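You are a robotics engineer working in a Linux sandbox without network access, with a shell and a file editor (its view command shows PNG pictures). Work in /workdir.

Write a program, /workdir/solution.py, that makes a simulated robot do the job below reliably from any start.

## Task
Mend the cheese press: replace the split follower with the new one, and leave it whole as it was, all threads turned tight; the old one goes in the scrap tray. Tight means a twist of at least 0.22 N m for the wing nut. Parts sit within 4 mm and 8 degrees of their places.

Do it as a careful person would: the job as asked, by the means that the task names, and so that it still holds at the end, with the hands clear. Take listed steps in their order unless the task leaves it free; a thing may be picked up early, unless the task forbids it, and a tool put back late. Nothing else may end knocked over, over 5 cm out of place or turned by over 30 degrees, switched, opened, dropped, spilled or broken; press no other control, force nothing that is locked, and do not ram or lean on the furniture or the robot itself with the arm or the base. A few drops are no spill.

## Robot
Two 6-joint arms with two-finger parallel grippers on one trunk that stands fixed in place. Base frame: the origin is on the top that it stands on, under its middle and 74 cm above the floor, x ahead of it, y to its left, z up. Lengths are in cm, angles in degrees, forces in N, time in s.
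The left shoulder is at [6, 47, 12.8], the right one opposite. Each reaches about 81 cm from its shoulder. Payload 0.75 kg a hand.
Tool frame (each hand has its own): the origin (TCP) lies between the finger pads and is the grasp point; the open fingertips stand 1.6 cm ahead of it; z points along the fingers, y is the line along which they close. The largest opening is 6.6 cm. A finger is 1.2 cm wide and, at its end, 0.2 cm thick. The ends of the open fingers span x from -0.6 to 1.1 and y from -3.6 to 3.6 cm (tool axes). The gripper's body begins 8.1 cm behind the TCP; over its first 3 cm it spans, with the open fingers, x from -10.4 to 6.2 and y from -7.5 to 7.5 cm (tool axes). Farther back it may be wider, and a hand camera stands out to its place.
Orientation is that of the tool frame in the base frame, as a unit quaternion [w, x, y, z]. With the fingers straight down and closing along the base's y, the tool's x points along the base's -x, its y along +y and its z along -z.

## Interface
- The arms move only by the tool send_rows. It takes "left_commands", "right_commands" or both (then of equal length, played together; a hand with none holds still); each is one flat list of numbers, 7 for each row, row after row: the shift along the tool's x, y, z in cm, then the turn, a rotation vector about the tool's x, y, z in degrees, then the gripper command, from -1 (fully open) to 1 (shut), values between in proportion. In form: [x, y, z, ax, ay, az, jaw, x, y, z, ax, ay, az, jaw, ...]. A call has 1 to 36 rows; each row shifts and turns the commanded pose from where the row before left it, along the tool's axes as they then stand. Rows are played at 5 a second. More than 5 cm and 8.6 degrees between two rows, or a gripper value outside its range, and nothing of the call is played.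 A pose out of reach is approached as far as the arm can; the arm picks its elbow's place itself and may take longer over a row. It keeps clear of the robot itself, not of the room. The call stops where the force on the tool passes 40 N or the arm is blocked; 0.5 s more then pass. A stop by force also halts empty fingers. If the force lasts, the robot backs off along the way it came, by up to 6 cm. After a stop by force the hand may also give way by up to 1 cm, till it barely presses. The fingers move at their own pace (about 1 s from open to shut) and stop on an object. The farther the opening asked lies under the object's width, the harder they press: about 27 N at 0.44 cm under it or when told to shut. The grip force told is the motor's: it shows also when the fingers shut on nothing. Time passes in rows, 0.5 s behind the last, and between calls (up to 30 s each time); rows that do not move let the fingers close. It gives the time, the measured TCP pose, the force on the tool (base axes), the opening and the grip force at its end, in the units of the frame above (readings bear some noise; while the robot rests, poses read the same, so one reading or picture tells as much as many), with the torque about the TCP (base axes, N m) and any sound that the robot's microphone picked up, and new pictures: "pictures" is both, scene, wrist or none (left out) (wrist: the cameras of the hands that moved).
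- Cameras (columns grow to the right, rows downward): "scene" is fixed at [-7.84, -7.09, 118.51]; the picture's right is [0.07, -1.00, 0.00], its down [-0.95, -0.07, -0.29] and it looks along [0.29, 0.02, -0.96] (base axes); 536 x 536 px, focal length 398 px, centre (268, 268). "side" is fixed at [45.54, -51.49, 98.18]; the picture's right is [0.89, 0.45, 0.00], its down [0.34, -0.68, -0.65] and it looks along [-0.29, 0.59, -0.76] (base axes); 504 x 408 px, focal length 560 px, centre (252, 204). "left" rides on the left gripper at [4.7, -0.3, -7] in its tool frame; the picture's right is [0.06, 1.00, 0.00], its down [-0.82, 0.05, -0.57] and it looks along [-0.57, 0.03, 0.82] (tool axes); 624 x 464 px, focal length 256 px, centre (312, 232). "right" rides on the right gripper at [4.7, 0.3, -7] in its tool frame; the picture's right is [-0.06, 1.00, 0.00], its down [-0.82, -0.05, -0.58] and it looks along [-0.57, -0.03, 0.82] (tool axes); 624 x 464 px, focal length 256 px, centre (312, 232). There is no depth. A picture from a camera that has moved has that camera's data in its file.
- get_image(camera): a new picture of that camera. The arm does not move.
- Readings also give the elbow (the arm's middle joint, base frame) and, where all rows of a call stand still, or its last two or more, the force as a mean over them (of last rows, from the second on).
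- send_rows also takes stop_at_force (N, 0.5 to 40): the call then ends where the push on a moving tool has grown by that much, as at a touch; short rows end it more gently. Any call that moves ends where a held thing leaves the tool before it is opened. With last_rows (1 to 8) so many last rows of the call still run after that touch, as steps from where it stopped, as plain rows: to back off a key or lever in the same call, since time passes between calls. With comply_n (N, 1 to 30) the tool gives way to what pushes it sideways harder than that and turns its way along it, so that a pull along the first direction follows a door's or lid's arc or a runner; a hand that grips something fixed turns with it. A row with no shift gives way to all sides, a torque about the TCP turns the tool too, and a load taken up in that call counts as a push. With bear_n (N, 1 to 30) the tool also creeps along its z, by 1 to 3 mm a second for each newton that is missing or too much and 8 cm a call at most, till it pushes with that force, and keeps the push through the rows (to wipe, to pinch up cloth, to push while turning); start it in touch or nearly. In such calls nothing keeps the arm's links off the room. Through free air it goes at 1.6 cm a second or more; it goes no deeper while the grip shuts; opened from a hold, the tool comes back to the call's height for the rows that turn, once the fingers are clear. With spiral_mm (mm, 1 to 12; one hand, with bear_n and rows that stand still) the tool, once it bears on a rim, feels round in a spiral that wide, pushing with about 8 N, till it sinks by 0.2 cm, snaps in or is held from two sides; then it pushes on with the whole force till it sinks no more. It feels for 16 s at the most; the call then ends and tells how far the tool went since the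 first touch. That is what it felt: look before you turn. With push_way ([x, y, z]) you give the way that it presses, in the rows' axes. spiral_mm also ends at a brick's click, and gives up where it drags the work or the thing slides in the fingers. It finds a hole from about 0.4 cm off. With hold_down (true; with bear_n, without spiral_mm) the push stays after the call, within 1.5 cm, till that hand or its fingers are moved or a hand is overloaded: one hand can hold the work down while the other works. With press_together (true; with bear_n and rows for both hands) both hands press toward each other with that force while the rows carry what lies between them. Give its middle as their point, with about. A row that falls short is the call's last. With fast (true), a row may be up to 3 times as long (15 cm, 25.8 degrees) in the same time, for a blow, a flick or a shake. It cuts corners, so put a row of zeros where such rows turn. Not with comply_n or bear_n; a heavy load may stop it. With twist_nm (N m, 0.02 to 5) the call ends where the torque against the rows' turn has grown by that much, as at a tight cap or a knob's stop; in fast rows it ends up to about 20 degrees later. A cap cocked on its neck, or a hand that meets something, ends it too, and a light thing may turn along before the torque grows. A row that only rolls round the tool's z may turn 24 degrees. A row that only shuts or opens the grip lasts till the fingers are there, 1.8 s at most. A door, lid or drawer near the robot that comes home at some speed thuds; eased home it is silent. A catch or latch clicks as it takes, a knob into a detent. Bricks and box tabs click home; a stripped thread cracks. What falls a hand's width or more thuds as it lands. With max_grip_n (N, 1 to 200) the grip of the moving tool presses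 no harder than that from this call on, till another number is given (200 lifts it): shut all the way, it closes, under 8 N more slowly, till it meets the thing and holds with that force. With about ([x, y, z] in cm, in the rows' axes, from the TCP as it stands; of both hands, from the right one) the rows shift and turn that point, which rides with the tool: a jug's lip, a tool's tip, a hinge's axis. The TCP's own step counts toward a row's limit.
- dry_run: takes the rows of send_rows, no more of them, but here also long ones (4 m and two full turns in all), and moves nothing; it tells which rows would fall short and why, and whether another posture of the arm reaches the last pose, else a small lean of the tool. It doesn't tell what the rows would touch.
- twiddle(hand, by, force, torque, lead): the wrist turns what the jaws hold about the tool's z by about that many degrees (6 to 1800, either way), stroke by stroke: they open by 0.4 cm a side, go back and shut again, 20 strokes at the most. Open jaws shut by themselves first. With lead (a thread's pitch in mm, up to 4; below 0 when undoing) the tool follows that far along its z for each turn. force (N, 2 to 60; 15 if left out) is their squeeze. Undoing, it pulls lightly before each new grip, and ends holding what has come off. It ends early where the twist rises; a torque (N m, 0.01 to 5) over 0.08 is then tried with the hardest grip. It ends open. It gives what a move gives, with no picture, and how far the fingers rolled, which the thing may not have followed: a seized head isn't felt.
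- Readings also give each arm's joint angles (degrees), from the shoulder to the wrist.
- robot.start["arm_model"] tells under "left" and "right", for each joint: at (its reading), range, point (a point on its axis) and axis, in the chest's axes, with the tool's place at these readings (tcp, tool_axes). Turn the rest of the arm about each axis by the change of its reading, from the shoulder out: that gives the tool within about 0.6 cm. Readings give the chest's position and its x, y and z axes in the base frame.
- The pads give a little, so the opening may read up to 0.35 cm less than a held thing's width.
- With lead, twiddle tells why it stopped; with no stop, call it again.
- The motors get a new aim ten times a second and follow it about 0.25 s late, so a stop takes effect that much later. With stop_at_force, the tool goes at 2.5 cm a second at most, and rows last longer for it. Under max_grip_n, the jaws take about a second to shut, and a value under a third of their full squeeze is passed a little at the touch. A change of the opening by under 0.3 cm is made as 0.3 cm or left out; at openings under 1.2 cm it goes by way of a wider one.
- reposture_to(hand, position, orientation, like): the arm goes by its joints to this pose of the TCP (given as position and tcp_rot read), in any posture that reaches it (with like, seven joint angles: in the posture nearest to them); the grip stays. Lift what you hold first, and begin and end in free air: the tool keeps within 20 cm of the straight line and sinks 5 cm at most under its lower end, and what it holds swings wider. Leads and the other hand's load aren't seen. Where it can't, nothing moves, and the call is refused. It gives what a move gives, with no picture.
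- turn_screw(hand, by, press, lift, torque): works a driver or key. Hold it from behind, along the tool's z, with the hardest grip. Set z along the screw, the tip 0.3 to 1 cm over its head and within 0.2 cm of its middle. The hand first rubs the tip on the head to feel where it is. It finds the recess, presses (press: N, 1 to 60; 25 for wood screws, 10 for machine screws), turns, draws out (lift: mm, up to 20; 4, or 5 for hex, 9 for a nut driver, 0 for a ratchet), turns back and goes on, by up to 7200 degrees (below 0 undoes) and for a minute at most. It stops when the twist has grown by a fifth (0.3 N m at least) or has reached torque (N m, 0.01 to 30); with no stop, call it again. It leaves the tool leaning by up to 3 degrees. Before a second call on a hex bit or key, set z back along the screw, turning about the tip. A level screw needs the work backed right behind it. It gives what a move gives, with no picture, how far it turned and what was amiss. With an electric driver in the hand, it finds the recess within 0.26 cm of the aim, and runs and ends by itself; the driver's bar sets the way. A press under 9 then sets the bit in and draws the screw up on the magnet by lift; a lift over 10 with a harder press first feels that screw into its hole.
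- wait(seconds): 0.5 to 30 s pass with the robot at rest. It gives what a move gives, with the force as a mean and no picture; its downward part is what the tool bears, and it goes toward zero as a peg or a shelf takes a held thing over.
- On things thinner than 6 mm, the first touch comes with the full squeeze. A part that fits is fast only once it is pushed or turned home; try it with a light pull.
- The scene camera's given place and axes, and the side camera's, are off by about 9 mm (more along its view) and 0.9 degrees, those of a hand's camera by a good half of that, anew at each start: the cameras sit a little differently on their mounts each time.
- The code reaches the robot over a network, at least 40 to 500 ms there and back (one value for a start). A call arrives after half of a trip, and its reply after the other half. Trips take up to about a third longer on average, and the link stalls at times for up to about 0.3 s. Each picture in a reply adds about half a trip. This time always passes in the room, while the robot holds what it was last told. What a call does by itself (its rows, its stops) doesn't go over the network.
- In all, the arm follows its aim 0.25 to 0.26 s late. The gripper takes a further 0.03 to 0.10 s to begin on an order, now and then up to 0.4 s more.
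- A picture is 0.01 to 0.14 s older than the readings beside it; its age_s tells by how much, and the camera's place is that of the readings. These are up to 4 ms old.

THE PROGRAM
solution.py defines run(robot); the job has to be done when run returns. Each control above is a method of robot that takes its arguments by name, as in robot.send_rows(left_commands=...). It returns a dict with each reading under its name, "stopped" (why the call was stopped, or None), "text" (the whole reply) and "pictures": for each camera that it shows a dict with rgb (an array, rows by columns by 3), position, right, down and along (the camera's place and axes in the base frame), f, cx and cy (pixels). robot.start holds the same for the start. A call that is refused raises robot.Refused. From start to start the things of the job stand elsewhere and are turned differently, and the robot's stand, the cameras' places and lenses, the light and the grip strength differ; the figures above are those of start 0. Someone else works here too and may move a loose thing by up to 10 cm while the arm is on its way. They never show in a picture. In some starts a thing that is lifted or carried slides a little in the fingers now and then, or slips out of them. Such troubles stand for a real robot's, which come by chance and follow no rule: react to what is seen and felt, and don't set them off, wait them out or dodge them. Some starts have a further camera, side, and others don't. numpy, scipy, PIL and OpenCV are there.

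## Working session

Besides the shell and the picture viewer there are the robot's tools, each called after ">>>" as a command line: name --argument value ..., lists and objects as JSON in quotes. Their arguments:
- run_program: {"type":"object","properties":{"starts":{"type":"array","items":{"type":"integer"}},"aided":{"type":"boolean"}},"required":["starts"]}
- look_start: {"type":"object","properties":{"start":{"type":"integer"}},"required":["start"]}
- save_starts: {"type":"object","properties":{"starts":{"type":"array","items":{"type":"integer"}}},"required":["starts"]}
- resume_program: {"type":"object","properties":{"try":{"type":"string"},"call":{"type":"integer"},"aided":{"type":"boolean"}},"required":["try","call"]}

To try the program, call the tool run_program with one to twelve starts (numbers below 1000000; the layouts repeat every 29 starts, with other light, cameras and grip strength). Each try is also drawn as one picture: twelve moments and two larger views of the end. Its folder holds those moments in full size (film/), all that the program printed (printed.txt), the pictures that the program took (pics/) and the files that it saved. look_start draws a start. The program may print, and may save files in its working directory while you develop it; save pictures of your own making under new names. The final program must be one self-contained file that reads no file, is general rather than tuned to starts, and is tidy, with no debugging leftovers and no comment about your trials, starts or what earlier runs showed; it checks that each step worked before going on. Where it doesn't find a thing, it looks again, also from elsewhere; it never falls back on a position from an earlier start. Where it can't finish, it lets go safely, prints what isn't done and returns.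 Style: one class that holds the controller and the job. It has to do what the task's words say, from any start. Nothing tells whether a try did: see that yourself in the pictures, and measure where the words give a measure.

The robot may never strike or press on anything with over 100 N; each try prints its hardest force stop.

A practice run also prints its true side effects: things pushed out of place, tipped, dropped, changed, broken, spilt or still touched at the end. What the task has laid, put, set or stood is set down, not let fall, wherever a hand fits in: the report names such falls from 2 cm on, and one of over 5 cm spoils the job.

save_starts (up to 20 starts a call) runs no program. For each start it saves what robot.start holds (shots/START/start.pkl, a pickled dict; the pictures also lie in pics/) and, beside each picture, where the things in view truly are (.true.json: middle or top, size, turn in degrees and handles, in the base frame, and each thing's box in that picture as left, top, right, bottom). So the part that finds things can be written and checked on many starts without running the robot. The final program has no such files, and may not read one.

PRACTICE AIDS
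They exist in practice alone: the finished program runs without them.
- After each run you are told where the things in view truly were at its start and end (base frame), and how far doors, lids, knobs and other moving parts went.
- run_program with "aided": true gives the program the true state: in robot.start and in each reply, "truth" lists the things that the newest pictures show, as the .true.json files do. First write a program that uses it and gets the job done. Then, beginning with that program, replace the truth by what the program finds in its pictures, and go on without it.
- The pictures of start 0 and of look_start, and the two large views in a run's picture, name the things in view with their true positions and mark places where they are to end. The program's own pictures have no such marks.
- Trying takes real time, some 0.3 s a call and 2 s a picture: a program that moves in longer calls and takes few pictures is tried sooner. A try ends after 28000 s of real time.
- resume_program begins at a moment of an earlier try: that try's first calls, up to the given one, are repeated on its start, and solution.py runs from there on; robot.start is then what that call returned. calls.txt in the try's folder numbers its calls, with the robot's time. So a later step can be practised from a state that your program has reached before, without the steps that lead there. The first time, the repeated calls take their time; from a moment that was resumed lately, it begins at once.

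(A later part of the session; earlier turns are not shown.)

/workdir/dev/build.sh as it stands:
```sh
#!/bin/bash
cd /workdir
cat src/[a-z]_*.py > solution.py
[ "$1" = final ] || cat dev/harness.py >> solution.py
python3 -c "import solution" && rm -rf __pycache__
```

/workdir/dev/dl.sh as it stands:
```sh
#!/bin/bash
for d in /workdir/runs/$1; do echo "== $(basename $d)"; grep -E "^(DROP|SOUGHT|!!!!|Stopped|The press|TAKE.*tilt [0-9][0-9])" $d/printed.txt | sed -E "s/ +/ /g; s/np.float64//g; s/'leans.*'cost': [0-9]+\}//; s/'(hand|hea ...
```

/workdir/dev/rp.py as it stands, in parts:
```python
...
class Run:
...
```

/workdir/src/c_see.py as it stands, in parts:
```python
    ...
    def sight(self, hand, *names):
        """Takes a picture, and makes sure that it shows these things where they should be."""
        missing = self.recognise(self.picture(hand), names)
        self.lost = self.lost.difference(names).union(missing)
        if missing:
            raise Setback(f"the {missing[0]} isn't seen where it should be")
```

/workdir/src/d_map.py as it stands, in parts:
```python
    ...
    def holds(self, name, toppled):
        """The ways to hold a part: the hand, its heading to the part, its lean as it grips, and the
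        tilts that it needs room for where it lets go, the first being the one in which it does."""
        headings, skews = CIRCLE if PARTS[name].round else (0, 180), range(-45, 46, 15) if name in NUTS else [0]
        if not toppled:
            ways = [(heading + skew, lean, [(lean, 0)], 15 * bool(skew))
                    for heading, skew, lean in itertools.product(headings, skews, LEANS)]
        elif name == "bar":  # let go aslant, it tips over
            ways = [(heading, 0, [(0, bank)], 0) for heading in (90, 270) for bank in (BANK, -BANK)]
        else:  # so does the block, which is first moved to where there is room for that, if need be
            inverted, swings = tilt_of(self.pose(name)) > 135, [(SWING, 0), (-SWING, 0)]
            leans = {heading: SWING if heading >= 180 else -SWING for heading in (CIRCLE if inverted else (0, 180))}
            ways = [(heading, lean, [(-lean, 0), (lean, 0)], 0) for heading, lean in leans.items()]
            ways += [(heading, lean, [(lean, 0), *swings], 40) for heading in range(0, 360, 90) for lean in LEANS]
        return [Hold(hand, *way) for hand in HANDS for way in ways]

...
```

>>> run_program --starts '[1041,1042,1043,1044,1046,1047,1049,1051,1052,1054,1056,1058]' --aided true

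```text
start 1041: the program ran to its end; ended at 1624 s after 513 calls; force stops 0; side effects: cp block on the floor; picture: runs/037_start1041/film.png
truly, at the start (base frame, cm): press base middle [19.3, -5.4, 9.3], turned -111.0 degrees; whey pan middle [19.3, -5.4, 3.8], turned -111.0 degrees; cheese mould middle [19.3, -5.4, 7.4], turned -111.0 degrees; new follower middle [2.4, 19.4, 1.6], turned 58.0 degrees; pusher block middle [19.3, -5.4, 12.7], turned -111.0 degrees; press bar middle [19.3, -5.4, 16.1], turned -111.0 degrees; wing nut middle [22.8, 4.0, 18.2], turned -111.0 degrees; wing nut middle [15.7, -14.7, 18.2], turned -111.0 degrees; split follower middle [19.3, -5.4, 10.5], turned -111.0 degrees; scrap top [21.0, 23.0, 0.4], turned -90.0 degrees; leaflet middle [49.0, 10.1, 13.3], turned -85.0 degrees; scrap tray middle [21.0, 23.0, 1.3], turned -90.0 degrees
truly, at the end (base frame, cm): press base middle [19.3, -5.4, 9.3], turned -111.0 degrees; whey pan middle [19.3, -5.4, 3.8], turned -111.0 degrees; cheese mould middle [19.3, -5.4, 7.4], turned -111.0 degrees; new follower middle [2.4, 19.4, 1.6], turned 58.0 degrees; pusher block middle [-54.9, 32.6, -71.5], turned -169.0 degrees; press bar middle [33.6, -20.3, 0.9], turned -91.0 degrees; wing nut middle [24.8, 37.7, 1.2], turned 179.0 degrees; wing nut middle [25.6, -26.2, 1.2], turned 75.0 degrees; split follower middle [19.5, -5.5, 10.5], turned -110.0 degrees; scrap top [21.0, 23.0, 0.4], turned -90.0 degrees; scrap tray middle [21.0, 23.0, 1.3], turned -90.0 degrees

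start 1042: the program ran to its end; ended at 1455 s after 460 calls; force stops 0; side effects: cp block on the floor; picture: runs/037_start1042/film.png
truly, at the start (base frame, cm): press base middle [16.5, 8.0, 9.3], turned 87.0 degrees; whey pan middle [16.5, 8.0, 3.8], turned 87.0 degrees; cheese mould middle [16.5, 8.0, 7.4], turned 87.0 degrees; new follower middle [24.8, -16.6, 1.6], turned -14.0 degrees; pusher block middle [16.5, 8.0, 12.7], turned 87.0 degrees; press bar middle [16.5, 8.0, 16.1], turned 87.0 degrees; wing nut middle [15.9, -2.0, 18.2], turned 87.0 degrees; wing nut middle [17.1, 18.0, 18.2], turned 87.0 degrees; split follower middle [16.5, 8.0, 10.5], turned 87.0 degrees; scrap top [4.0, -18.0, 0.4], turned 90.0 degrees
truly, at the end (base frame, cm): press base middle [16.5, 8.0, 9.3], turned 87.0 degrees; whey pan middle [16.5, 8.0, 3.8], turned 87.0 degrees; cheese mould middle [16.5, 8.0, 7.4], turned 87.0 degrees; new follower middle [24.8, -16.6, 1.6], turned -14.0 degrees; pusher block middle [146.3, 121.0, -71.6], turned 72.0 degrees; press bar middle [-3.1, 20.3, 0.9], turned 59.0 degrees; wing nut middle [18.0, -27.8, 1.2], turned -134.0 degrees; wing nut middle [21.4, 32.3, 1.2], turned -60.0 degrees; split follower middle [16.5, 8.0, 10.5], turned 87.0 degrees; scrap top [4.0, -18.0, 0.4], turned 90.0 degrees

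start 1043: the program ran to its end; ended at 963 s after 437 calls; force stops 5, the hardest at 55 N; side effects: cp block was dropped, not set down; picture: runs/037_start1043/film.png
truly, at the start (base frame, cm): press base middle [18.1, 16.3, 9.3], turned 75.0 degrees; whey pan middle [18.1, 16.3, 3.8], turned 75.0 degrees; cheese mould middle [18.1, 16.3, 7.4], turned 75.0 degrees; new follower middle [29.9, -14.4, 1.6], turned 17.0 degrees; pusher block middle [18.1, 16.3, 12.7], turned 75.0 degrees; press bar middle [18.1, 16.3, 16.1], turned 75.0 degrees; wing nut middle [15.6, 6.6, 18.2], turned 75.0 degrees; wing nut middle [20.7, 25.9, 18.2], turned 75.0 degrees; split follower middle [18.1, 16.3, 10.5], turned 75.0 degrees; scrap top [9.0, -23.0, 0.4], turned 90.0 degrees
truly, at the end (base frame, cm): press base middle [18.1, 16.3, 9.3], turned 75.0 degrees; whey pan middle [18.1, 16.3, 3.8], turned 75.0 degrees; cheese mould middle [18.1, 16.3, 7.4], turned 75.0 degrees; new follower middle [29.9, -14.4, 1.6], turned 17.0 degrees; pusher block middle [23.5, 24.5, 5.4], turned 148.0 degrees; press bar middle [30.0, 42.0, 0.9], turned 105.0 degrees; wing nut middle [31.0, 7.3, 1.2], turned -61.0 degrees; wing nut middle [4.5, 28.3, 1.2], turned 90.0 degrees; split follower middle [18.1, 16.3, 10.5], turned 75.0 degrees; scrap top [9.0, -23.0, 0.4], turned 90.0 degrees; scrap tray middle [9.0, -23.0, 1.3], turned 90.0 degrees

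start 1044: the program ran to its end; ended at 1673 s after 516 calls; force stops 0; side effects: none; picture: runs/037_start1044/film.png
truly, at the start (base frame, cm): press base middle [10.6, 21.1, 9.3], turned 28.0 degrees; whey pan middle [10.6, 21.1, 3.8], turned 28.0 degrees; cheese mould middle [10.6, 21.1, 7.4], turned 28.0 degrees; new follower middle [25.0, -5.3, 1.6], turned -116.0 degrees; pusher block middle [10.6, 21.1, 12.7], turned 28.0 degrees; press bar middle [10.6, 21.1, 16.1], turned 28.0 degrees; wing nut middle [1.8, 16.3, 18.2], turned 28.0 degrees; wing nut middle [19.4, 25.8, 18.2], turned 28.0 degrees; split follower middle [10.6, 21.1, 10.5], turned 28.0 degrees; scrap top [4.0, -18.0, 0.4], turned 90.0 degrees
truly, at the end (base frame, cm):

start 1046: the program ran to its end; ended at 1603 s after 880 calls; force stops 1, the hardest at 43 N; side effects: none; picture: runs/037_start1046/film.png
truly, at the start (base frame, cm): press base middle [19.0, 5.5, 9.3], turned 103.0 degrees; whey pan middle [19.0, 5.5, 3.8], turned 103.0 degrees; cheese mould middle [19.0, 5.5, 7.4], turned 103.0 degrees; new follower middle [31.2, -20.5, 1.6], turned 18.0 degrees; pusher block middle [19.0, 5.5, 12.7], turned 103.0 degrees; press bar middle [19.0, 5.5, 16.1], turned 103.0 degrees; wing nut middle [21.2, -4.2, 18.2], turned 103.0 degrees; wing nut middle [16.7, 15.2, 18.2], turned 103.0 degrees; split follower middle [19.0, 5.5, 10.5], turned 103.0 degrees; scrap top [9.0, -23.0, 0.4], turned 90.0 degrees; scrap tray middle [9.0, -23.0, 1.3], turned 90.0 degrees
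truly, at the end (base frame, cm): press base middle [19.0, 5.4, 9.3], turned 103.0 degrees; whey pan middle [19.1, 5.2, 3.8], turned 103.0 degrees; cheese mould middle [19.1, 4.7, 7.4], turned 102.0 degrees; new follower middle [31.2, -20.5, 1.6], turned 18.0 degrees; pusher block middle [19.1, 4.4, 14.6], turned -118.0 degrees; press bar middle [28.4, 30.2, 0.9], turned 104.0 degrees; wing nut middle [24.9, -31.4, 1.2], turned 179.0 degrees; wing nut middle [16.6, 30.0, 1.2], turned -46.0 degrees; split follower middle [19.1, 4.5, 10.5], turned 99.0 degrees; scrap top [9.0, -23.0, 0.4], turned 90.0 degrees; scrap tray middle [9.0, -23.0, 1.3], turned 90.0 degrees

start 1047: the program ran to its end; ended at 833 s after 379 calls; force stops 0; side effects: none; picture: runs/037_start1047/film.png
truly, at the start (base frame, cm): press base middle [10.9, 21.6, 9.3], turned 127.0 degrees; whey pan middle [10.9, 21.6, 3.8], turned 127.0 degrees; cheese mould middle [10.9, 21.6, 7.4], turned 127.0 degrees; new follower middle [22.8, -19.0, 1.6], turned 49.0 degrees; pusher block middle [10.9, 21.6, 12.7], turned 127.0 degrees; press bar middle [10.9, 21.6, 16.1], turned 127.0 degrees; wing nut middle [16.9, 13.6, 18.2], turned 127.0 degrees; wing nut middle [4.9, 29.6, 18.2], turned 127.0 degrees; split follower middle [10.9, 21.6, 10.5], turned 127.0 degrees; scrap top [4.0, -18.0, 0.4], turned 90.0 degrees
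truly, at the end (base frame, cm): press base middle [10.9, 21.6, 9.3], turned 127.0 degrees; whey pan middle [10.9, 21.6, 3.8], turned 127.0 degrees; cheese mould middle [10.9, 21.6, 7.4], turned 127.0 degrees; new follower middle [22.8, -19.0, 1.6], turned 49.0 degrees; pusher block middle [-6.7, 8.7, 2.5], turned -149.0 degrees; press bar middle [24.5, 35.0, 0.9], turned 105.0 degrees; wing nut middle [23.8, 53.8, 1.2], turned 15.0 degrees; wing nut middle [26.6, 7.0, 1.2], turned -60.0 degrees; split follower middle [10.9, 21.6, 10.5], turned 127.0 degrees; scrap top [4.0, -18.0, 0.4], turned 90.0 degrees

start 1049: the program ran to its end; ended at 1541 s after 532 calls; force stops 0; side effects: none; picture: runs/037_start1049/film.png
truly, at the start (base frame, cm): press base middle [18.2, -12.9, 9.3], turned -108.0 degrees; whey pan middle [18.2, -12.9, 3.8], turned -108.0 degrees; cheese mould middle [18.2, -12.9, 7.4], turned -108.0 degrees; new follower middle [2.8, 29.4, 1.6], turned 27.0 degrees; pusher block middle [18.2, -12.9, 12.7], turned -108.0 degrees; press bar middle [18.2, -12.9, 16.1], turned -108.0 degrees; wing nut middle [21.4, -3.4, 18.2], turned -108.0 degrees; wing nut middle [15.1, -22.4, 18.2], turned -108.0 degrees; split follower middle [18.2, -12.9, 10.5], turned -108.0 degrees; scrap top [21.0, 23.0, 0.4], turned -90.0 degrees; scrap tray middle [21.0, 23.0, 1.3], turned -90.0 degrees
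truly, at the end (base frame, cm): press base middle [18.2, -12.9, 9.3], turned -108.0 degrees; whey pan middle [18.2, -12.9, 3.8], turned -108.0 degrees; cheese mould middle [18.2, -12.9, 7.4], turned -108.0 degrees; new follower middle [2.8, 29.4, 1.6], turned 27.0 degrees; pusher block middle [55.0, -14.0, 2.5], turned -109.0 degrees; press bar middle [32.8, -27.1, 0.9], turned -135.0 degrees; wing nut middle [39.1, -33.1, 1.2], turned 30.0 degrees; wing nut middle [34.1, -44.9, 1.2], turned 34.0 degrees; split follower middle [18.2, -12.9, 10.5], turned -108.0 degrees; scrap top [21.0, 23.0, 0.4], turned -90.0 degrees; scrap tray middle [21.0, 23.0, 1.3], turned -90.0 degrees

start 1051: the program ran to its end; ended at 1144 s after 463 calls; force stops 0; side effects: none; picture: runs/037_start1051/film.png
truly, at the start (base frame, cm): press base middle [12.0, 20.8, 9.3], turned 48.0 degrees; whey pan middle [12.0, 20.8, 3.8], turned 48.0 degrees; cheese mould middle [12.0, 20.8, 7.4], turned 48.0 degrees; new follower middle [23.5, -6.5, 1.6], turned 6.0 degrees; pusher block middle [12.0, 20.8, 12.7], turned 48.0 degrees; press bar middle [12.0, 20.8, 16.1], turned 48.0 degrees; wing nut middle [5.3, 13.4, 18.2], turned 48.0 degrees; wing nut middle [18.7, 28.2, 18.2], turned 48.0 degrees; split follower middle [12.0, 20.8, 10.5], turned 48.0 degrees; scrap top [4.0, -18.0, 0.4], turned 90.0 degrees
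truly, at the end (base frame, cm): press base middle [12.1, 20.8, 9.3], turned 48.0 degrees; whey pan middle [12.1, 20.8, 3.8], turned 48.0 degrees; cheese mould middle [12.0, 20.8, 7.4], turned 48.0 degrees; new follower middle [23.5, -6.5, 1.6], turned 6.0 degrees; pusher block middle [24.4, 55.4, 2.4], turned 90.0 degrees; press bar middle [25.9, 38.6, 0.9], turned 106.0 degrees; wing nut middle [26.6, 14.8, 1.2], turned -44.0 degrees; wing nut middle [-2.4, 31.3, 1.2], turned 60.0 degrees; split follower middle [12.1, 20.9, 10.5], turned 48.0 degrees; scrap top [4.0, -18.0, 0.4], turned 90.0 degrees

start 1052: the program ran to its end; ended at 1069 s after 415 calls; force stops 0; side effects: none; picture: runs/037_start1052/film.png
truly, at the start (base frame, cm): press base middle [9.8, 20.5, 9.3], turned 26.0 degrees; whey pan middle [9.8, 20.5, 3.8], turned 26.0 degrees; cheese mould middle [9.8, 20.5, 7.4], turned 26.0 degrees; new follower middle [20.4, -2.0, 1.6], turned 10.0 degrees; pusher block middle [9.8, 20.5, 12.7], turned 26.0 degrees; press bar middle [9.8, 20.5, 16.1], turned 26.0 degrees; wing nut middle [0.7, 16.2, 18.2], turned 26.0 degrees; wing nut middle [18.8, 24.8, 18.2], turned 26.0 degrees; split follower middle [9.8, 20.5, 10.5], turned 26.0 degrees; scrap top [4.0, -18.0, 0.4], turned 90.0 degrees
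truly, at the end (base frame, cm): press base middle [9.8, 20.5, 9.3], turned 25.0 degrees; whey pan middle [9.8, 20.5, 3.8], turned 25.0 degrees; cheese mould middle [9.8, 20.5, 7.4], turned 25.0 degrees; new follower middle [20.4, -2.0, 1.6], turned 10.0 degrees; pusher block middle [28.5, 17.9, 2.5], turned -39.0 degrees; press bar middle [25.2, 37.1, 0.9], turned 106.0 degrees; wing nut middle [29.0, 49.2, 1.2], turned -89.0 degrees; wing nut middle [22.9, 55.1, 1.2], turned 166.0 degrees; split follower middle [9.7, 20.7, 10.5], turned 25.0 degrees; scrap top [3.9, -18.2, 0.4], turned 89.0 degrees

start 1054: the program ran to its end; ended at 1591 s after 541 calls; force stops 0; side effects: none; picture: runs/037_start1054/film.png
truly, at the start (base frame, cm): press base middle [1.3, -20.8, 9.3], turned -98.0 degrees; whey pan middle [1.3, -20.8, 3.8], turned -98.0 degrees; cheese mould middle [1.3, -20.8, 7.4], turned -98.0 degrees; new follower middle [-16.8, 10.6, 1.6], turned 40.0 degrees; pusher block middle [1.3, -20.8, 12.7], turned -98.0 degrees; press bar middle [1.3, -20.8, 16.1], turned -98.0 degrees; wing nut middle [2.6, -10.9, 18.2], turned -98.0 degrees; wing nut middle [0.0, -30.7, 18.2], turned -98.0 degrees; split follower middle [1.3, -20.8, 10.5], turned -98.0 degrees; scrap top [1.0, 23.0, 0.4], turned -90.0 degrees; leaflet middle [24.8, 19.2, 13.3], turned -94.0 degrees
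truly, at the end (base frame, cm): press base middle [1.3, -20.8, 9.3], turned -98.0 degrees; whey pan middle [1.3, -20.8, 3.8], turned -98.0 degrees; cheese mould middle [1.3, -20.8, 7.4], turned -98.0 degrees; new follower middle [-16.8, 10.6, 1.6], turned 40.0 degrees; pusher block middle [29.7, -25.7, 2.4], turned 54.0 degrees; press bar middle [31.3, -44.8, 0.9], turned -120.0 degrees; wing nut middle [23.2, -37.3, 1.2], turned 31.0 degrees; wing nut middle [32.7, -30.4, 1.2], turned 69.0 degrees; split follower middle [1.3, -20.9, 10.5], turned -98.0 degrees; scrap top [1.0, 23.0, 0.4], turned -90.0 degrees; leaflet middle [24.8, 19.2, 13.3], turned -94.0 degrees

start 1056: the program ran to its end; ended at 912 s after 317 calls; force stops 0; side effects: none; picture: runs/037_start1056/film.png
truly, at the start (base frame, cm): press base middle [19.0, -6.1, 9.3], turned -71.0 degrees; whey pan middle [19.0, -6.1, 3.8], turned -71.0 degrees; cheese mould middle [19.0, -6.1, 7.4], turned -71.0 degrees; new follower middle [1.8, 20.3, 1.6], turned 123.0 degrees; pusher block middle [19.0, -6.1, 12.7], turned -71.0 degrees; press bar middle [19.0, -6.1, 16.1], turned -71.0 degrees; wing nut middle [15.6, 3.3, 18.2], turned -71.0 degrees; wing nut middle [22.3, -15.5, 18.2], turned -71.0 degrees; split follower middle [19.0, -6.1, 10.5], turned -71.0 degrees; scrap top [21.0, 23.0, 0.4], turned -90.0 degrees; leaflet middle [46.5, 5.5, 13.3], turned -84.0 degrees; scrap tray middle [21.0, 23.0, 1.3], turned -90.0 degrees
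truly, at the end (base frame, cm): press base middle [19.0, -6.1, 9.3], turned -70.0 degrees; whey pan middle [19.0, -6.1, 3.8], turned -70.0 degrees; cheese mould middle [19.0, -6.1, 7.4], turned -70.0 degrees; new follower middle [1.8, 20.3, 1.6], turned 123.0 degrees; pusher block middle [22.9, -44.5, 2.4], turned -51.0 degrees; press bar middle [29.1, -26.7, 0.9], turned -179.0 degrees; wing nut middle [23.6, 37.7, 1.2], turned 166.0 degrees; wing nut middle [8.5, -23.8, 1.2], turned 39.0 degrees; split follower middle [19.0, -6.1, 10.5], turned -70.0 degrees; scrap top [21.0, 23.0, 0.4], turned -90.0 degrees; scrap tray middle [21.0, 23.0, 1.3], turned -90.0 degrees

start 1058: the program ran to its end; ended at 828 s after 316 calls; force stops 0; side effects: none; picture: runs/037_start1058/film.png
truly, at the start (base frame, cm): press base middle [17.6, -7.7, 9.3], turned -96.0 degrees; whey pan middle [17.6, -7.7, 3.8], turned -96.0 degrees; cheese mould middle [17.6, -7.7, 7.4], turned -96.0 degrees; new follower middle [4.0, 25.2, 1.6], turned 31.0 degrees; pusher block middle [17.6, -7.7, 12.7], turned -96.0 degrees; press bar middle [17.6, -7.7, 16.1], turned -96.0 degrees; wing nut middle [18.5, 2.2, 18.2], turned -96.0 degrees; wing nut middle [16.6, -17.7, 18.2], turned -96.0 degrees; split follower middle [17.6, -7.7, 10.5], turned -96.0 degrees; scrap top [21.0, 23.0, 0.4], turned -90.0 degrees; leaflet middle [44.6, -2.9, 13.3], turned -84.0 degrees; scrap tray middle [21.0, 23.0, 1.3], turned -90.0 degrees
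truly, at the end (base frame, cm): press base middle [17.6, -7.7, 9.3], turned -95.0 degrees; whey pan middle [17.6, -7.7, 3.8], turned -95.0 degrees; cheese mould middle [17.6, -7.7, 7.4], turned -95.0 degrees; new follower middle [4.0, 25.2, 1.6], turned 31.0 degrees; pusher block middle [54.8, -17.1, 2.7], turned 95.0 degrees; press bar middle [26.5, -30.1, 0.9], turned 165.0 degrees; wing nut middle [36.2, 30.2, 1.2], turned -164.0 degrees; wing nut middle [3.7, -23.1, 1.2], turned 136.0 degrees; split follower middle [17.6, -7.7, 10.5], turned -95.0 degrees; scrap top [21.0, 23.0, 0.4], turned -90.0 degrees; scrap tray middle [21.0, 23.0, 1.3], turned -90.0 degrees
```

```bash
cd /workdir; dev/build.sh final; for d in runs/037*; do echo "== $d"; grep -E "^DROP|SOUGHT.*block|!!!!|BROUGHT.*block|TAKE.*block" $d/printed.txt | grep -v "slipped out" | sed 's/ where it should be//; s/  */ /g; s/np.float64//g; s/!!!! //; s/the block //; s/| block //' | cut -c1-125; done | head -330
```

```text
== runs/037_start1041
TAKE 229 block ('right', 345, 0) (0, 0) to None [ 17. -27. 0.] tilt 0
DROP 243 block row 3 from [19.67 -7.7 22.15] to ([19.5, -5.5, 12.7], 'tilt', 0, [10.2, 15.2], 'press', [0.0, 0.2])
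SOUGHT 253 [ 0.06 0.33 -0. ] base [19.56 -5.17 10.2 ]
TAKE 253 block ('right', 345, 0) (0, 0) to None [ 17. -27. 0.] tilt 0
BROUGHT 272 block table [ 0.37 0.15 -0.03]
TAKE 272 block ('right', 345, 0) (0, 0) to base [ 0. 0. 10.2] tilt 0
DROP 284 block row 6 from [ 16.93 -26.99 20.33] to ([-54.9, 32.6, -71.5], 'tilt', 180, [-74.0, -69.0], 'press', [-8.9, -82.9]
SOUGHT 310 [ 89.13 -42.53 73.92] tilt 90.0/180 None [31.73 -9.89 2.42]
TAKE 310 block ('right', 180, 0) (0, 0) to None [ 32. -40. 0.] tilt 90
Setback 312 isn't seen
SOUGHT 362 [ 89.27 -59.96 73.92] tilt 90.0/180 None [ 36.87 -27.33 2.42]
TAKE 362 block ('right', 180, 31) (-31, 0) to None [ 32. -40. 0.] tilt 90
Setback 364 isn't seen
SOUGHT 369 [ 89.48 -62.33 73.92] tilt 90.0/180 None [ 37.08 -29.72 2.42]
TAKE 369 block ('right', 180, 31) (-31, 0) to None [ 32. -40. 0.] tilt 90
Setback 371 isn't seen
SOUGHT 396 [ 89.59 -43.31 73.92] tilt 90.0/180 None [ 37.19 -10.71 2.42]
TAKE 396 block ('right', 180, 31) (-31, 0) to None [ 32. -40. 0.] tilt 90
Setback 398 isn't seen
SOUGHT 509 [ 89.09 -42.56 73.92] tilt 90.0/180 None [31.69 -9.91 2.42]
TAKE 509 block ('right', 180, 0) (0, 0) to None [ 32. -40. 0.] tilt 90
Setback 511 isn't seen
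Unfinished 511 isn't seen
== runs/037_start1042
TAKE 220 block ('left', 210, 0) (0, 0) to None [13. 29. 0.] tilt 0
DROP 233 block row 12 from [13.02 29.1 20.1 ] to ([5.3, 10.9, 2.4], 'tilt', 90, [-0.4, 5.2], 'press', [2.3, 11.3])
SOUGHT 255 [0.65 0.38 0.1 ] tilt 0.0/90 None [ 5.95 11.28 0. ]
TAKE 255 block ('left', 285, 7) (7, 0) to None [13. 29. 0.] tilt 0
Setback 264 isn't seen
SOUGHT 270 [0.83 0.07 0.02] tilt 90.0/90 None [4.76 9.01 2.42]
TAKE 270 block ('left', 270, 14) (14, 0) to None [26. 40. 0.] tilt 90
SOUGHT 292 [ 1.88 -0.92 0.02] tilt 90.0/90 None [30.43 42.95 2.42]
TAKE 292 block ('left', 180, 31) (-31, 0) to None [15. 29. 0.] tilt 90
SOUGHT 313 [ 0.9 -0.28 -0. ] None [16.8 28.72 -0. ]
TAKE 313 block ('left', 30, 0) (0, 0) to None [13. 29. 0.] tilt 0
BROUGHT 331 block table [ 0.86 -0.25 -0.01]
TAKE 331 block ('left', 30, 0) (0, 0) to base [-0. 0. 10.2] tilt 0
DROP 343 block row 11 from [16.07 20.09 22.76] to ([141.2, 105.1, -71.6], 'tilt', 90, [-74.8, -68.4], 'press', [103.5, -119.4
SOUGHT 458 [-155.92 -114.17 74.02] tilt 90.0/90 None [-12.11 6.61 2.42]
Unfinished 458 can't be brought to the press
== runs/037_start1043
TAKE 215 block ('left', 195, 0) (0, 0) to None [22. 38. 0.] tilt 0
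DROP 228 block row 10 from [22.82 30.32 22.29] to ([34.7, 43.7, 2.4], 'tilt', 90, [-0.5, 5.3], 'press', [30.8, -8.9])
SOUGHT 254 [0.15 0.11 0.02] tilt 90.0/90 None [35.95 46.05 2.42]
TAKE 254 block ('left', 180, 31) (-31, 0) to None [24. 36. 0.] tilt 90
SOUGHT 275 [-0.09 -0. -0. ] None [25.51 34.5 -0. ]
TAKE 275 block ('left', 135, 0) (0, 0) to None [22. 38. 0.] tilt 0
BROUGHT 294 block table [-0.12 -0.11 -0.01]
TAKE 294 block ('left', 135, 0) (0, 0) to base [ 0. 0. 10.2] tilt 0
DROP 306 block row 6 from [21.6 38.01 20.53] to ([21.9, 38.1, 4.4], 'tilt', 0, [1.9, 6.9], 'press', [22.0, 2.0])
SOUGHT 312 [-2.4 11.28 -1.9 ] tilt 179.5/0 None [19.51 49.36 5. ]
TAKE 312 block ('left', 270, -31) (-31, 0) to None [24. 36. 0.] tilt 180
SOUGHT 335 [-0.09 -0.07 0. ] tilt 179.5/180 None [24. 35.91 5. ]
TAKE 335 block ('left', 225, 31) (-31, 0) to None [24. 36. 0.] tilt 180
SOUGHT 356 [-0.22 -0.04 0.02] tilt 90.0/90 None [25.85 34.36 2.42]
TAKE 356 block ('left', 180, 31) (-31, 0) to None [24. 36. 0.] tilt 90
SOUGHT 379 [-0.2 -0.15 -0. ] None [25.6 34.75 -0. ]
TAKE 379 block ('left', 120, 0) (0, 0) to base [ 0. 0. 10.2] tilt 0
BROUGHT 403 block press [-0.26 -0.18 -0.02]
TAKE 403 block ('left', 135, 0) (0, 0) to None [22. 38. 0.] tilt 0
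DROP 414 block row 7 from [22.46 25.66 22.38] to ([23.5, 24.5, 5.4], 'tilt', 90, [2.6, 8.2], 'press', [9.3, -3.1])
SOUGHT 426 [-0.38 -0.3 -0.08] tilt 90.0/90 None [21.85 22.05 5.32]
TAKE 426 block ('left', 0, -31) (31, 0) to None [24. 36. 0.] tilt 90
Setback 427 the left hand was held up on its way
TAKE 428 block ('left', 0, -31) (31, 0) to None [24. 36. 0.] tilt 90
Setback 429 the left hand was held up on its way
TAKE 430 block ('left', 180, 31) (-31, 0) to None [24. 36. 0.] tilt 90
Setback 431 the left hand was held up on its way
TAKE 432 block ('left', 0, -31) (31, 0) to None [24. 36. 0.] tilt 90
Setback 433 the left hand was held up on its way
TAKE 434 block ('left', 180, 31) (-31, 0) to None [24. 36. 0.] tilt 90
Setback 435 the left hand was held up on its way
Unfinished 435 the left hand was held up on its way
== runs/037_start1044
TAKE 209 block ('left', 225, 0) (0, 0) to None [-3. 31. 0.] tilt 0
DROP 223 block row 12 from [-3.04 30.8 7.49] to ([-7.0, 29.3, 2.4], 'tilt', 90, [-0.7, 5.5], 'press', [-11.7, 15.5])
SOUGHT 229 [ 0.3 -0.18 0.02] tilt 90.0/90 None [-4.4 30.1 2.42]
TAKE 229 block ('left', 180, 0) (0, 0) to None [29. 15. 0.] tilt 90
SOUGHT 255 [0.41 0.24 0.02] tilt 90.0/90 None [28.59 20.14 2.42]
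TAKE 255 block ('left', 0, -31) (31, 0) to None [29. 15. 0.] tilt 90
SOUGHT 290 [0.49 0.23 0. ] tilt 179.5/180 None [28.39 16.75 5. ]
TAKE 290 block ('left', 60, -31) (31, 0) to None [29. 15. 0.] tilt 180
SOUGHT 311 [0.43 0.2 0.02] tilt 90.0/90 None [29.14 11.8 2.42]
TAKE 311 block ('left', 180, 31) (-31, 0) to None [27. 55. 0.] tilt 90
SOUGHT 419 [-30.82 -16.97 -0.88] tilt 90.0/152 None [-7.62 37.75 2.42]
TAKE 419 block ('left', 270, -31) (-31, 0) to None [27. 55. 0.] tilt 90
Setback 421 isn't seen
SOUGHT 494 [-31.27 -16.4 -0.88] tilt 90.0/152 None [-8.07 38.31 2.42]
TAKE 494 block ('left', 180, -14) (-14, 0) to None [27. 55. 0.] tilt 90
Setback 496 isn't seen
SOUGHT 514 [-30.44 0.29 -0.8 ] tilt 0.0/152 None [-4.74 55.09 -0. ]
Unfinished 514 can't be brought to the table
== runs/037_start1046
TAKE 238 block ('left', 15, 0) (0, 0) to None [ 8. 24. 0.] tilt 0
DROP 255 block row 9 from [ 9.46 19.52 22.55] to ([11.0, 19.6, 2.4], 'tilt', 90, [-0.9, 5.7], 'press', [15.6, 4.6])
SOUGHT 261 [-0.4 -0.24 0.02] tilt 90.0/90 None [11.47 17.01 2.42]
TAKE 261 block ('left', 180, 31) (-31, 0) to None [ 3. 23. 0.] tilt 90
SOUGHT 276 [-0.39 -0.12 0.02] tilt 90.0/90 None [11.05 16.79 2.42]
TAKE 276 block ('left', 180, 31) (-31, 0) to None [ 3. 23. 0.] tilt 90
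SOUGHT 297 [0.07 0.34 0. ] None [ 1.97 22.34 0. ]
TAKE 297 block ('left', 120, 0) (0, 0) to None [ 9. 25. 0.] tilt 0
BROUGHT 315 block table [-0.42 -0.14 0.01]
TAKE 315 block ('left', 105, 0) (0, 0) to base [-0. 0. 10.2] tilt 0
DROP 326 block row 4 from [ 8.65 25.17 16.21] to ([10.2, 25.3, 2.5], 'tilt', 0, [0.0, 5.0], 'press', [21.4, 4.1])
SOUGHT 332 [-0.37 -0.12 -0. ] None [ 9.83 25.18 -0. ]
TAKE 332 block ('left', 105, 0) (0, 0) to base [ 0. 0. 10.2] tilt 0
BROUGHT 363 block press [-0.15 -0.16 0.04]
TAKE 363 block ('left', 90, 0) (0, 0) to None [ 8. 24. 0.] tilt 0
DROP 374 block row 4 from [16.17 8.8 22.18] to ([19.0, 5.6, 12.7], 'tilt', 0, [10.2, 15.2], 'press', [0.2, -0.0])
SOUGHT 384 [-0.06 -0.14 -0. ] base [18.94 5.46 10.2 ]
TAKE 384 block ('left', 105, 0) (0, 0) to None [ 9. 25. 0.] tilt 0
BROUGHT 406 block table [-0.31 -0.18 -0.01]
TAKE 406 block ('left', 90, 0) (0, 0) to base [-0. -0. 10.2] tilt 0
DROP 417 block row 10 from [11.77 19.22 22.63] to ([9.3, 25.4, 4.5], 'tilt', 0, [2.0, 7.0], 'press', [21.7, 5.0])
SOUGHT 425 [-10.59 -3.63 -2. ] tilt 179.5/0 None [-1.29 21.75 5. ]
TAKE 425 block ('left', 180, 31) (-31, 0) to None [ 8. 24. 0.] tilt 180
SOUGHT 451 [-0.12 0.24 0.02] tilt 90.0/90 None [ 7.01 23.09 2.42]
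TAKE 451 block ('left', 180, 31) (-31, 0) to None [ 8. 24. 0.] tilt 90
SOUGHT 475 [-0.29 -0.23 -0. ] None [ 6.91 22.97 -0. ]
TAKE 475 block ('left', 135, 0) (0, 0) to base [-0. 0. 10.2] tilt 0
BROUGHT 501 block press [-0.07 -0.15 0.04]
TAKE 501 block ('left', 120, 0) (0, 0) to None [ 8. 24. 0.] tilt 0
DROP 513 block row 3 from [17.39 6.98 22.2 ] to ([19.2, 5.4, 12.7], 'tilt', 0, [10.2, 15.2], 'press', [-0.0, -0.2])
SOUGHT 523 [-0.01 -0.14 -0. ] base [19.19 5.26 10.2 ]
TAKE 523 block ('left', 135, 0) (0, 0) to None [ 9. 25. 0.] tilt 0
BROUGHT 543 block table [-0.29 -0.07 -0. ]
TAKE 543 block ('left', 120, 0) (0, 0) to base [-0. 0. 10.2] tilt 0
DROP 553 block row 5 from [ 9.16 25.13 18.56] to ([6.6, 23.9, 2.4], 'tilt', 90, [-1.0, 5.8], 'press', [20.8, 7.9])
SOUGHT 559 [-0.32 -0.17 0.02] tilt 90.0/90 None [ 3.98 22.75 2.42]
TAKE 559 block ('left', 180, 31) (-31, 0) to None [ 8. 24. 0.] tilt 90
SOUGHT 583 [-0.29 -0.22 0. ] tilt 0.0/180 None [ 7.21 22.68 0. ]
TAKE 583 block ('left', 120, 0) (0, 0) to base [-0. 0. 10.2] tilt 0
Setback 636 doesn't go into the press
Setback 697 doesn't go into the press
TAKE 708 block ('left', 120, 0) (0, 0) to base [-0. -0. 10.2] tilt 0
Setback 764 doesn't go into the press
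Setback 810 the left hand met something
TAKE 821 block ('left', 120, 0) (0, 0) to base [ 0. 0. 10.2] tilt 0
Setback 876 doesn't go into the press
Unfinished 876 doesn't go into the press
== runs/037_start1047
TAKE 222 block ('left', 330, 0) (0, 0) to None [10. -4. 0.] tilt 0
DROP 234 block row 6 from [ 9.62 7.65 15.91] to ([10.8, 11.9, 5.5], 'tilt', 0, [3.0, 8.0], 'press', [-7.7, 5.9])
SOUGHT 240 [ 0.41 -0.15 -0.1 ] None [11.21 11.75 2.9 ]
TAKE 240 block ('left', 270, -14) (-14, 0) to None [10. -4. 0.] tilt 0
BROUGHT 258 block table [ 0.25 -0.16 -0.02]
TAKE 258 block ('left', 225, 0) (0, 0) to base [-0. 0. 10.2] tilt 0
DROP 268 block row 5 from [10.11 -3.61 17.25] to ([10.0, 1.8, 2.4], 'tilt', 90, [-0.6, 5.4], 'press', [-15.3, 12.6])
SOUGHT 276 [0.44 1.38 0.1 ] tilt 0.0/90 None [10.44 3.18 -0. ]
TAKE 276 block ('left', 270, 0) (0, 0) to base [ 0. 0. 10.2] tilt 0
Setback 278 isn't seen
SOUGHT 283 [ 0.34 -0.14 0.02] tilt 90.0/90 None [10.29 -0.84 2.42]
TAKE 283 block ('left', 180, 31) (-31, 0) to None [28. 48. 0.] tilt 90
SOUGHT 309 [ 0.17 0.1 -0. ] None [29.37 47.3 -0. ]
TAKE 309 block ('left', 105, 0) (0, 0) to base [ 0. 0. 10.2] tilt 0
BROUGHT 334 block press [ 0.28 0.04 -0.01]
TAKE 334 block ('left', 105, 0) (0, 0) to None [-4. 18. 0.] tilt 0
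DROP 345 block row 3 from [ 5.08 19.07 16.54] to ([-6.7, 8.7, 2.5], 'tilt', 0, [0.0, 5.0], 'press', [0.3, 21.8])
SOUGHT 377 [ 0.2 -0.12 -0.08] tilt 90.0/0 None [-8.8 7.61 2.42]
Unfinished 377 can't be brought to the table
== runs/037_start1049
TAKE 224 block ('right', 0, 0) (0, 0) to None [ 47. -27. 0.] tilt 0
DROP 237 block row 6 from [ 30.4 -15.19 16. ] to ([34.0, -14.0, 2.5], 'tilt', 180, [0.0, 5.0], 'press', [-3.8, 15.4])
SOUGHT 243 [-0.05 0.25 0. ] tilt 179.5/180 None [ 33.93 -13.73 5. ]
TAKE 243 block ('right', 0, -31) (31, 0) to None [ 41. -43. 0.] tilt 180
SOUGHT 265 [-0.06 0.15 0.02] tilt 90.0/90 None [ 39.24 -43.4 2.42]
TAKE 265 block ('right', 0, -31) (31, 0) to None [ 41. -43. 0.] tilt 90
SOUGHT 286 [-0.01 0.12 -0. ] None [ 39.29 -42.38 -0. ]
TAKE 286 block ('right', 300, 0) (0, 0) to None [ 47. -27. 0.] tilt 0
BROUGHT 304 block table [ 0.03 0.16 -0. ]
TAKE 304 block ('right', 300, 0) (0, 0) to base [ 0. 0. 10.2] tilt 0
DROP 316 block row 2 from [ 47. -27.08 10.74] to ([42.2, -26.2, 2.4], 'tilt', 90, [-0.3, 5.1], 'press', [5.2, 26.9])
SOUGHT 322 [-0.08 0.11 0.02] tilt 90.0/90 None [ 44.32 -27.28 2.42]
TAKE 322 block ('right', 180, 31) (-31, 0) to None [ 41. -43. 0.] tilt 90
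Setback 329 isn't seen
SOUGHT 335 [-0.06 0.22 0.02] tilt 90.0/90 None [ 44.33 -27.28 2.42]
TAKE 335 block ('right', 180, 31) (-31, 0) to None [ 41. -43. 0.] tilt 90
Setback 345 isn't seen
SOUGHT 351 [-0.06 0.25 0.02] tilt 90.0/90 None [ 44.62 -26.67 2.42]
TAKE 351 block ('right', 180, 31) (-31, 0) to None [ 41. -43. 0.] tilt 90
SOUGHT 372 [-0.11 0.14 -0. ] None [ 42.49 -42.36 -0. ]
TAKE 372 block ('right', 90, 0) (0, 0) to base [-0. 0. 10.2] tilt 0
BROUGHT 399 block press [-0.16 0.2 -0.02]
TAKE 399 block ('right', 90, 0) (0, 0) to None [ 47. -27. 0.] tilt 0
DROP 411 block row 3 from [ 24.07 -13.24 16. ] to ([55.0, -14.0, 2.5], 'tilt', 180, [0.0, 5.0], 'press', [-10.3, 35.3])
SOUGHT 530 [-56.55 50.82 -0.08] tilt 90.0/180 None [-3.25 34.99 2.42]
Unfinished 530 can't be brought to the table
== runs/037_start1051
TAKE 211 block ('left', 225, 0) (0, 0) to None [11. -5. 0.] tilt 0
DROP 223 block row 12 from [10.85 -5.15 12.49] to ([22.6, 15.4, 2.5], 'tilt', 0, [0.0, 5.0], 'press', [3.0, -11.4])
SOUGHT 249 [-0.3 -0.66 -0. ] None [22.3 14.74 -0. ]
TAKE 249 block ('left', 270, -14) (-14, 0) to None [11. -5. 0.] tilt 0
BROUGHT 267 block table [-0.65 -0.56 -0.01]
TAKE 267 block ('left', 225, 0) (0, 0) to base [ 0. -0. 10.2] tilt 0
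DROP 281 block row 6 from [10.7 -1.36 17.25] to ([10.2, -3.4, 2.4], 'tilt', 90, [-0.5, 5.4], 'press', [-19.3, -14.8])
SOUGHT 288 [-0.42 -0.4 0.02] tilt 90.0/90 None [12.01 -4.93 2.42]
TAKE 288 block ('left', 180, 0) (0, 0) to None [27. 55. 0.] tilt 90
SOUGHT 312 [ 0.02 -0.27 0.02] tilt 90.0/90 None [27.02 54.85 2.42]
TAKE 312 block ('left', 180, 31) (-31, 0) to None [27. 55. 0.] tilt 90
Setback 325 the left hand met something
SOUGHT 330 [ 0.12 -0.48 0.02] tilt 90.0/90 None [27.12 54.63 2.42]
TAKE 330 block ('left', 180, 0) (0, 0) to None [27. 55. 0.] tilt 90
SOUGHT 351 [ 0.18 -0.65 0.02] tilt 90.0/90 None [27.18 54.65 2.42]
TAKE 351 block ('left', 180, 31) (-31, 0) to None [27. 55. 0.] tilt 90
Setback 364 the left hand met something
SOUGHT 369 [ 0.22 -0.69 0.02] tilt 90.0/90 None [27.22 54.61 2.42]
TAKE 369 block ('left', 180, 0) (0, 0) to None [27. 55. 0.] tilt 90
SOUGHT 390 [ 0.25 -0.84 0.02] tilt 90.0/90 None [27.15 55.16 2.42]
TAKE 390 block ('left', 180, 31) (-31, 0) to None [27. 55. 0.] tilt 90
Setback 403 the left hand met something
SOUGHT 408 [ 0.26 -0.86 0.02] tilt 90.0/90 None [27.16 55.15 2.42]
TAKE 408 block ('left', 180, 31) (-31, 0) to None [27. 55. 0.] tilt 90
Setback 421 the left hand met something
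SOUGHT 426 [ 0.27 -0.88 0.02] tilt 90.0/90 None [27.17 55.13 2.42]
TAKE 426 block ('left', 180, 0) (0, 0) to None [27. 55. 0.] tilt 90
SOUGHT 448 [ 0.32 -1.05 0.02] tilt 90.0/90 None [27.22 54.34 2.42]
TAKE 448 block ('left', 180, 31) (-31, 0) to None [27. 55. 0.] tilt 90
Setback 461 the left hand met something
Unfinished 461 the left hand met something
== runs/037_start1052
TAKE 210 block ('left', 195, 0) (0, 0) to None [10. 4. 0.] tilt 0
DROP 222 block row 7 from [ 9.47 15.27 16.2 ] to ([14.0, 9.7, 2.4], 'tilt', 90, [-0.8, 5.7], 'press', [-0.8, -11.6])
SOUGHT 232 [-0.69 0.86 0.02] tilt 90.0/90 None [11.27 9.12 2.42]
TAKE 232 block ('left', 270, -14) (-14, 0) to None [28. 18. 0.] tilt 90
Setback 239 isn't seen
SOUGHT 245 [-0.74 -0.06 0.02] tilt 90.0/90 None [12.57 11.45 2.42]
TAKE 245 block ('right', 180, 31) (-31, 0) to None [11. -7. 0.] tilt 90
SOUGHT 269 [-0.92 0.45 -0. ] None [11.18 -7.35 -0. ]
TAKE 269 block ('right', 30, 0) (0, 0) to None [10. 4. 0.] tilt 0
BROUGHT 292 block table [-0.79 0.52 -0.01]
TAKE 292 block ('left', 345, 0) (0, 0) to base [ 0. 0. 10.2] tilt 0
DROP 303 block row 12 from [ 8.35 11.11 16.83] to ([10.4, 7.5, 2.4], 'tilt', 90, [-0.2, 5.0], 'press', [-5.0, -12.0])
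SOUGHT 315 [-0.59 15.28 10.31] tilt 0.0/90 None [ 9.81 22.78 10.21]
TAKE 315 block ('left', 270, 0) (0, 0) to base [ 0. 0. 10.2] tilt 0
Setback 317 isn't seen
SOUGHT 322 [-0.57 -0.04 0.02] tilt 90.0/90 None [10.8 5.15 2.42]
TAKE 322 block ('left', 180, 0) (0, 0) to None [29. 19. 0.] tilt 90
SOUGHT 345 [-1.38 -0.7 0.02] tilt 90.0/90 None [30.34 19.86 2.42]
TAKE 345 block ('left', 180, 0) (0, 0) to None [29. 19. 0.] tilt 90
Setback 352 isn't seen
SOUGHT 358 [-0.38 -0.26 0.02] tilt 90.0/90 None [28.63 18.73 2.42]
TAKE 358 block ('left', 180, 31) (-31, 0) to None [29. 19. 0.] tilt 90
Setback 368 isn't seen
Setback 371 isn't seen
SOUGHT 385 [-0.54 -0.54 0.02] tilt 90.0/90 None [28.13 18.41 2.42]
TAKE 385 block ('left', 180, 31) (-31, 0) to None [29. 19. 0.] tilt 90
SOUGHT 406 [-0.44 -0.57 0. ] tilt 179.5/180 None [28.05 17.31 5. ]
TAKE 406 block ('left', 165, -31) (31, 0) to None [29. 19. 0.] tilt 180
Setback 413 the left hand met something
Unfinished 413 the left hand met something
== runs/037_start1054
TAKE 220 block ('right', 0, 0) (0, 0) to None [ 16. -30. 0.] tilt 0
DROP 232 block row 2 from [ 5.09 -21.84 16.17] to ([1.1, -20.8, 12.7], 'tilt', 0, [10.2, 15.2], 'press', [0.0, -0.2])
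SOUGHT 242 [-0.6 0.07 -0. ] base [ 0.5 -20.73 10.2 ]
TAKE 242 block ('right', 15, 0) (0, 0) to None [ 16. -30. 0.] tilt 0
BROUGHT 262 block table [-0.35 0.15 -0.01]
TAKE 262 block ('right', 15, 0) (0, 0) to base [ 0. 0. 10.2] tilt 0
DROP 273 block row 10 from [ 7.76 -22. 16.91] to ([13.6, -31.8, 2.4], 'tilt', 90, [-1.0, 5.8], 'press', [9.2, 13.7])
SOUGHT 289 [-0.34 -0.31 0.02] tilt 90.0/90 None [ 15.51 -33.21 2.42]
TAKE 289 block ('right', 270, -14) (-14, 0) to None [ 23. -25. 0.] tilt 90
SOUGHT 311 [-0.41 0.28 0.02] tilt 90.0/90 None [ 18.33 -22.46 2.42]
TAKE 311 block ('right', 180, 31) (-31, 0) to None [ 23. -25. 0.] tilt 90
SOUGHT 333 [-0.29 0.14 0. ] tilt 179.5/180 None [ 23.12 -23.24 5. ]
TAKE 333 block ('right', 180, 31) (-31, 0) to None [ 23. -25. 0.] tilt 180
SOUGHT 354 [-0.28 0.2 0.02] tilt 90.0/90 None [ 25.38 -23.6 2.42]
TAKE 354 block ('right', 180, 31) (-31, 0) to None [ 22. -26. 0.] tilt 90
SOUGHT 376 [-0.48 0.12 -0. ] None [ 22.52 -24.78 -0. ]
TAKE 376 block ('right', 75, 0) (0, 0) to base [ 0. -0. 10.2] tilt 0
BROUGHT 398 block press [-0.51 0.27 -0.01]
TAKE 398 block ('right', 75, 0) (0, 0) to None [ 16. -30. 0.] tilt 0
DROP 409 block row 5 from [ 10.61 -24.67 16.37] to ([29.7, -25.7, 2.4], 'tilt', 90, [-1.0, 5.8], 'press', [0.9, 28.8])
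Setback 469 the left hand was held up on its way
SOUGHT 469 [-29.08 5.1 10.3 ] tilt 0.1/90 base [ 0.62 -20.6 10.2 ]
SOUGHT 522 [-20.06 33.69 0.02] tilt 90.0/90 None [12.14 7.98 2.42]
TAKE 522 block ('right', 0, -14) (-14, 0) to None [ 23. -25. 0.] tilt 90
Setback 525 the right hand was held up on its way
TAKE 526 block ('right', 0, -14) (-14, 0) to None [ 23. -25. 0.] tilt 90
Setback 528 isn't seen
Setback 531 the right hand was held up on its way
SOUGHT 531 [-20.06 33.69 0.02] tilt 90.0/90 None [12.14 7.98 2.42]
SOUGHT 539 [-19.85 26.36 0.02] tilt 90.0/90 None [12.35 0.71 2.42]
Unfinished 539 can't be brought to the table
== runs/037_start1056
TAKE 224 block ('right', 165, 0) (0, 0) to None [ 22. -36. 0.] tilt 0
DROP 238 block row 6 from [ 15.33 -18.79 16.29] to ([22.9, -44.5, 2.4], 'tilt', 90, [-0.7, 5.5], 'press', [37.4, -9.5])
SOUGHT 315 [11.24 31.96 0.02] tilt 90.0/90 None [ 36.51 -11.77 2.42]
Unfinished 315 can't be brought to the table
== runs/037_start1058
TAKE 221 block ('right', 345, 0) (0, 0) to None [ 23. -39. 0.] tilt 0
DROP 236 block row 11 from [ 25.57 -27.23 19.37] to ([54.8, -17.1, 2.7], 'tilt', 90, [0.0, 5.3], 'press', [6.1, 37.9])
SOUGHT 278 [-25.08 6.34 -0.28] tilt 90.0/90 None [ 32.22 -10.72 2.42]
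TAKE 278 block ('right', 0, 0) (0, 0) to None [ 32. -42. 0.] tilt 90
Setback 280 isn't seen
SOUGHT 293 [-25.08 20.17 -0.28] tilt 90.0/90 None [27.22 3.15 2.42]
TAKE 293 block ('right', 0, 31) (31, 0) to None [ 34. -42. 0.] tilt 90
Setback 296 isn't seen
SOUGHT 314 [-19.29 24.14 -0.2 ] tilt 0.0/90 None [35.51 7.04 -0. ]
Unfinished 314 can't be brought to the table
```

```bash
cd /workdir/dev; export OMP_NUM_THREADS=1; cat ov.py dr.py; python3 - <<'E'
from rp import *
for r,a,b in (('1054',409,430),('1056',238,256),('1046',578,590),('1047',345,378),('1049',322,346),('1052',345,372)):
    R=Run('037_start'+r);print(r,[(s[0],s[2].split('/')[-2:]) for s in R.snaps if a<=s[0]<=b])
E
```

```text
from rp import *
# ov.py cols run:call,call ...   overlay of the model as the run had it after that picture
ims=[]
for a in sys.argv[2:]:
    r,ns=a.split(':');R=Run(r)
    for n in map(int,ns.split(',')):
        J,v=R.at(n)
        if n in R.after: J.restore(R.after[n])
        else: J.recognise(v,[v.eye.split()[0]])
        ims.append(cv2.resize(draw(J,v,1,None,f'{r} {n}'),(468,348),interpolation=cv2.INTER_AREA))
grid(ims,int(sys.argv[1]))
"""the drop data set"""
from rp import *
import re
def cases(pat='017*'):
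    out=[]
    for R in runs(pat):
        L=open(R.dir+'/printed.txt').read().split('\n')
        for i,l in enumerate(L):
            if l.startswith('DROP'): frm=np.array(re.search(r'from \[(.*?)\]',l).group(1).split(),float)
            m=re.match(r'LIES (\d+) (.*?) (\{.*)',l)
            if not m: continue
            n,name,t=int(m.group(1)),m.group(2),eval(m.group(3))
            if t['centre'][2]<0: continue
            ns=[n]
            for s in R.snaps:
                if s[0]>n:
                    if s[2] or s[1] in('scene',None): break
                    ns.append(s[0])
            out.append(SimpleNamespace(R=R,name=name,t=t,ns=ns,frm=frm,good=t['tilt']<3 and t['foot_top_z'][0]<.2,id=R.name[9:]+':%d'%n))
    return out
def offset(c,J,n):
    b=[t for t in c.R.truth(c.ns[0]) if t['name']=='press base'][0];return (J.position('base')-b['centre'])*(1,1,0)
if __name__=='__main__':
    ims=[]
    for c in cases():
        if c.good or not any(k in c.name for k in sys.argv[2:]) or (c.t['tilt']==0 and c.t['foot_top_z'][0] in(15.2,10.2,9.0,17.7)): continue
        for n in (c.ns+[c.ns[-1]]*5)[:5]:
            J,v=c.R.at(n);p=c.t['centre']+offset(c,J,n);px=J.project(v,p).clip(20,v.size-20);r=max(LENGTHS[c.name]*.6,4)*v.focal/norm(p-J.position(v.eye))
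            im=cv2.getRectSubPix(c.R.rgb(n,v.eye.split()[0]),(int(2*r),)*2,tuple(map(float,px)));im=cv2.resize(im,(130,130),interpolation=cv2.INTER_CUBIC)
            cv2.putText(im,'%s:%d t%d'%(c.R.name[9:],n,c.t['tilt']),(2,10),0,.35,(0,255,0));ims.append(im)
    grid(ims,int(sys.argv[1]))
1054 [(413, ['seek', 'look_for']), (415, ['seek', 'look_for']), (417, ['seek', 'look_for']), (419, ['seek', 'look_for']), (421, ['seek', 'look_for']), (423, ['seek', 'look_for']), (425, ['seek', 'look_for']), (427, ['seek', 'look_for']), (429, ['seek', 'look_for'])]
1056 [(242, ['seek', 'look_for']), (244, ['seek', 'look_for']), (246, ['seek', 'look_for']), (248, ['seek', 'look_for']), (250, ['seek', 'look_for']), (252, ['seek', 'look_for']), (254, ['seek', 'look_for']), (256, ['seek', 'look_for'])]
1046 [(581, ['seek', 'look_for']), (583, ['seek', 'look_for']), (585, ['bring', 'take']), (587, ['bring', 'take'])]
1047 [(349, ['seek', 'look_for']), (351, ['seek', 'look_for']), (353, ['seek', 'look_for']), (355, ['seek', 'look_for']), (357, ['seek', 'look_for']), (359, ['seek', 'look_for']), (361, ['seek', 'look_for']), (363, ['seek', 'look_for']), (365, ['seek', 'look_for']), (367, ['seek', 'look_for']), (369, ['seek', 'look_for']), (371, ['seek', 'look_for']), (373, ['seek', 'look_for']), (375, ['seek', 'look_for']), (377, ['seek', 'look_for'])]
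1049 [(322, ['seek', 'look_for']), (324, ['bring', 'take']), (326, ['bring', 'take']), (329, ['bring', 'take']), (333, ['seek', 'look_for']), (335, ['seek', 'look_for']), (337, ['bring', 'take']), (339, ['bring', 'take']), (345, ['bring', 'take'])]
1052 [(345, ['seek', 'look_for']), (347, ['bring', 'take']), (349, ['bring', 'take']), (352, ['bring', 'take']), (356, ['seek', 'look_for']), (358, ['seek', 'look_for']), (360, ['bring', 'take']), (362, ['bring', 'take']), (365, ['bring', 'take']), (368, ['bring', 'put']), (371, ['bring', 'put'])]
```

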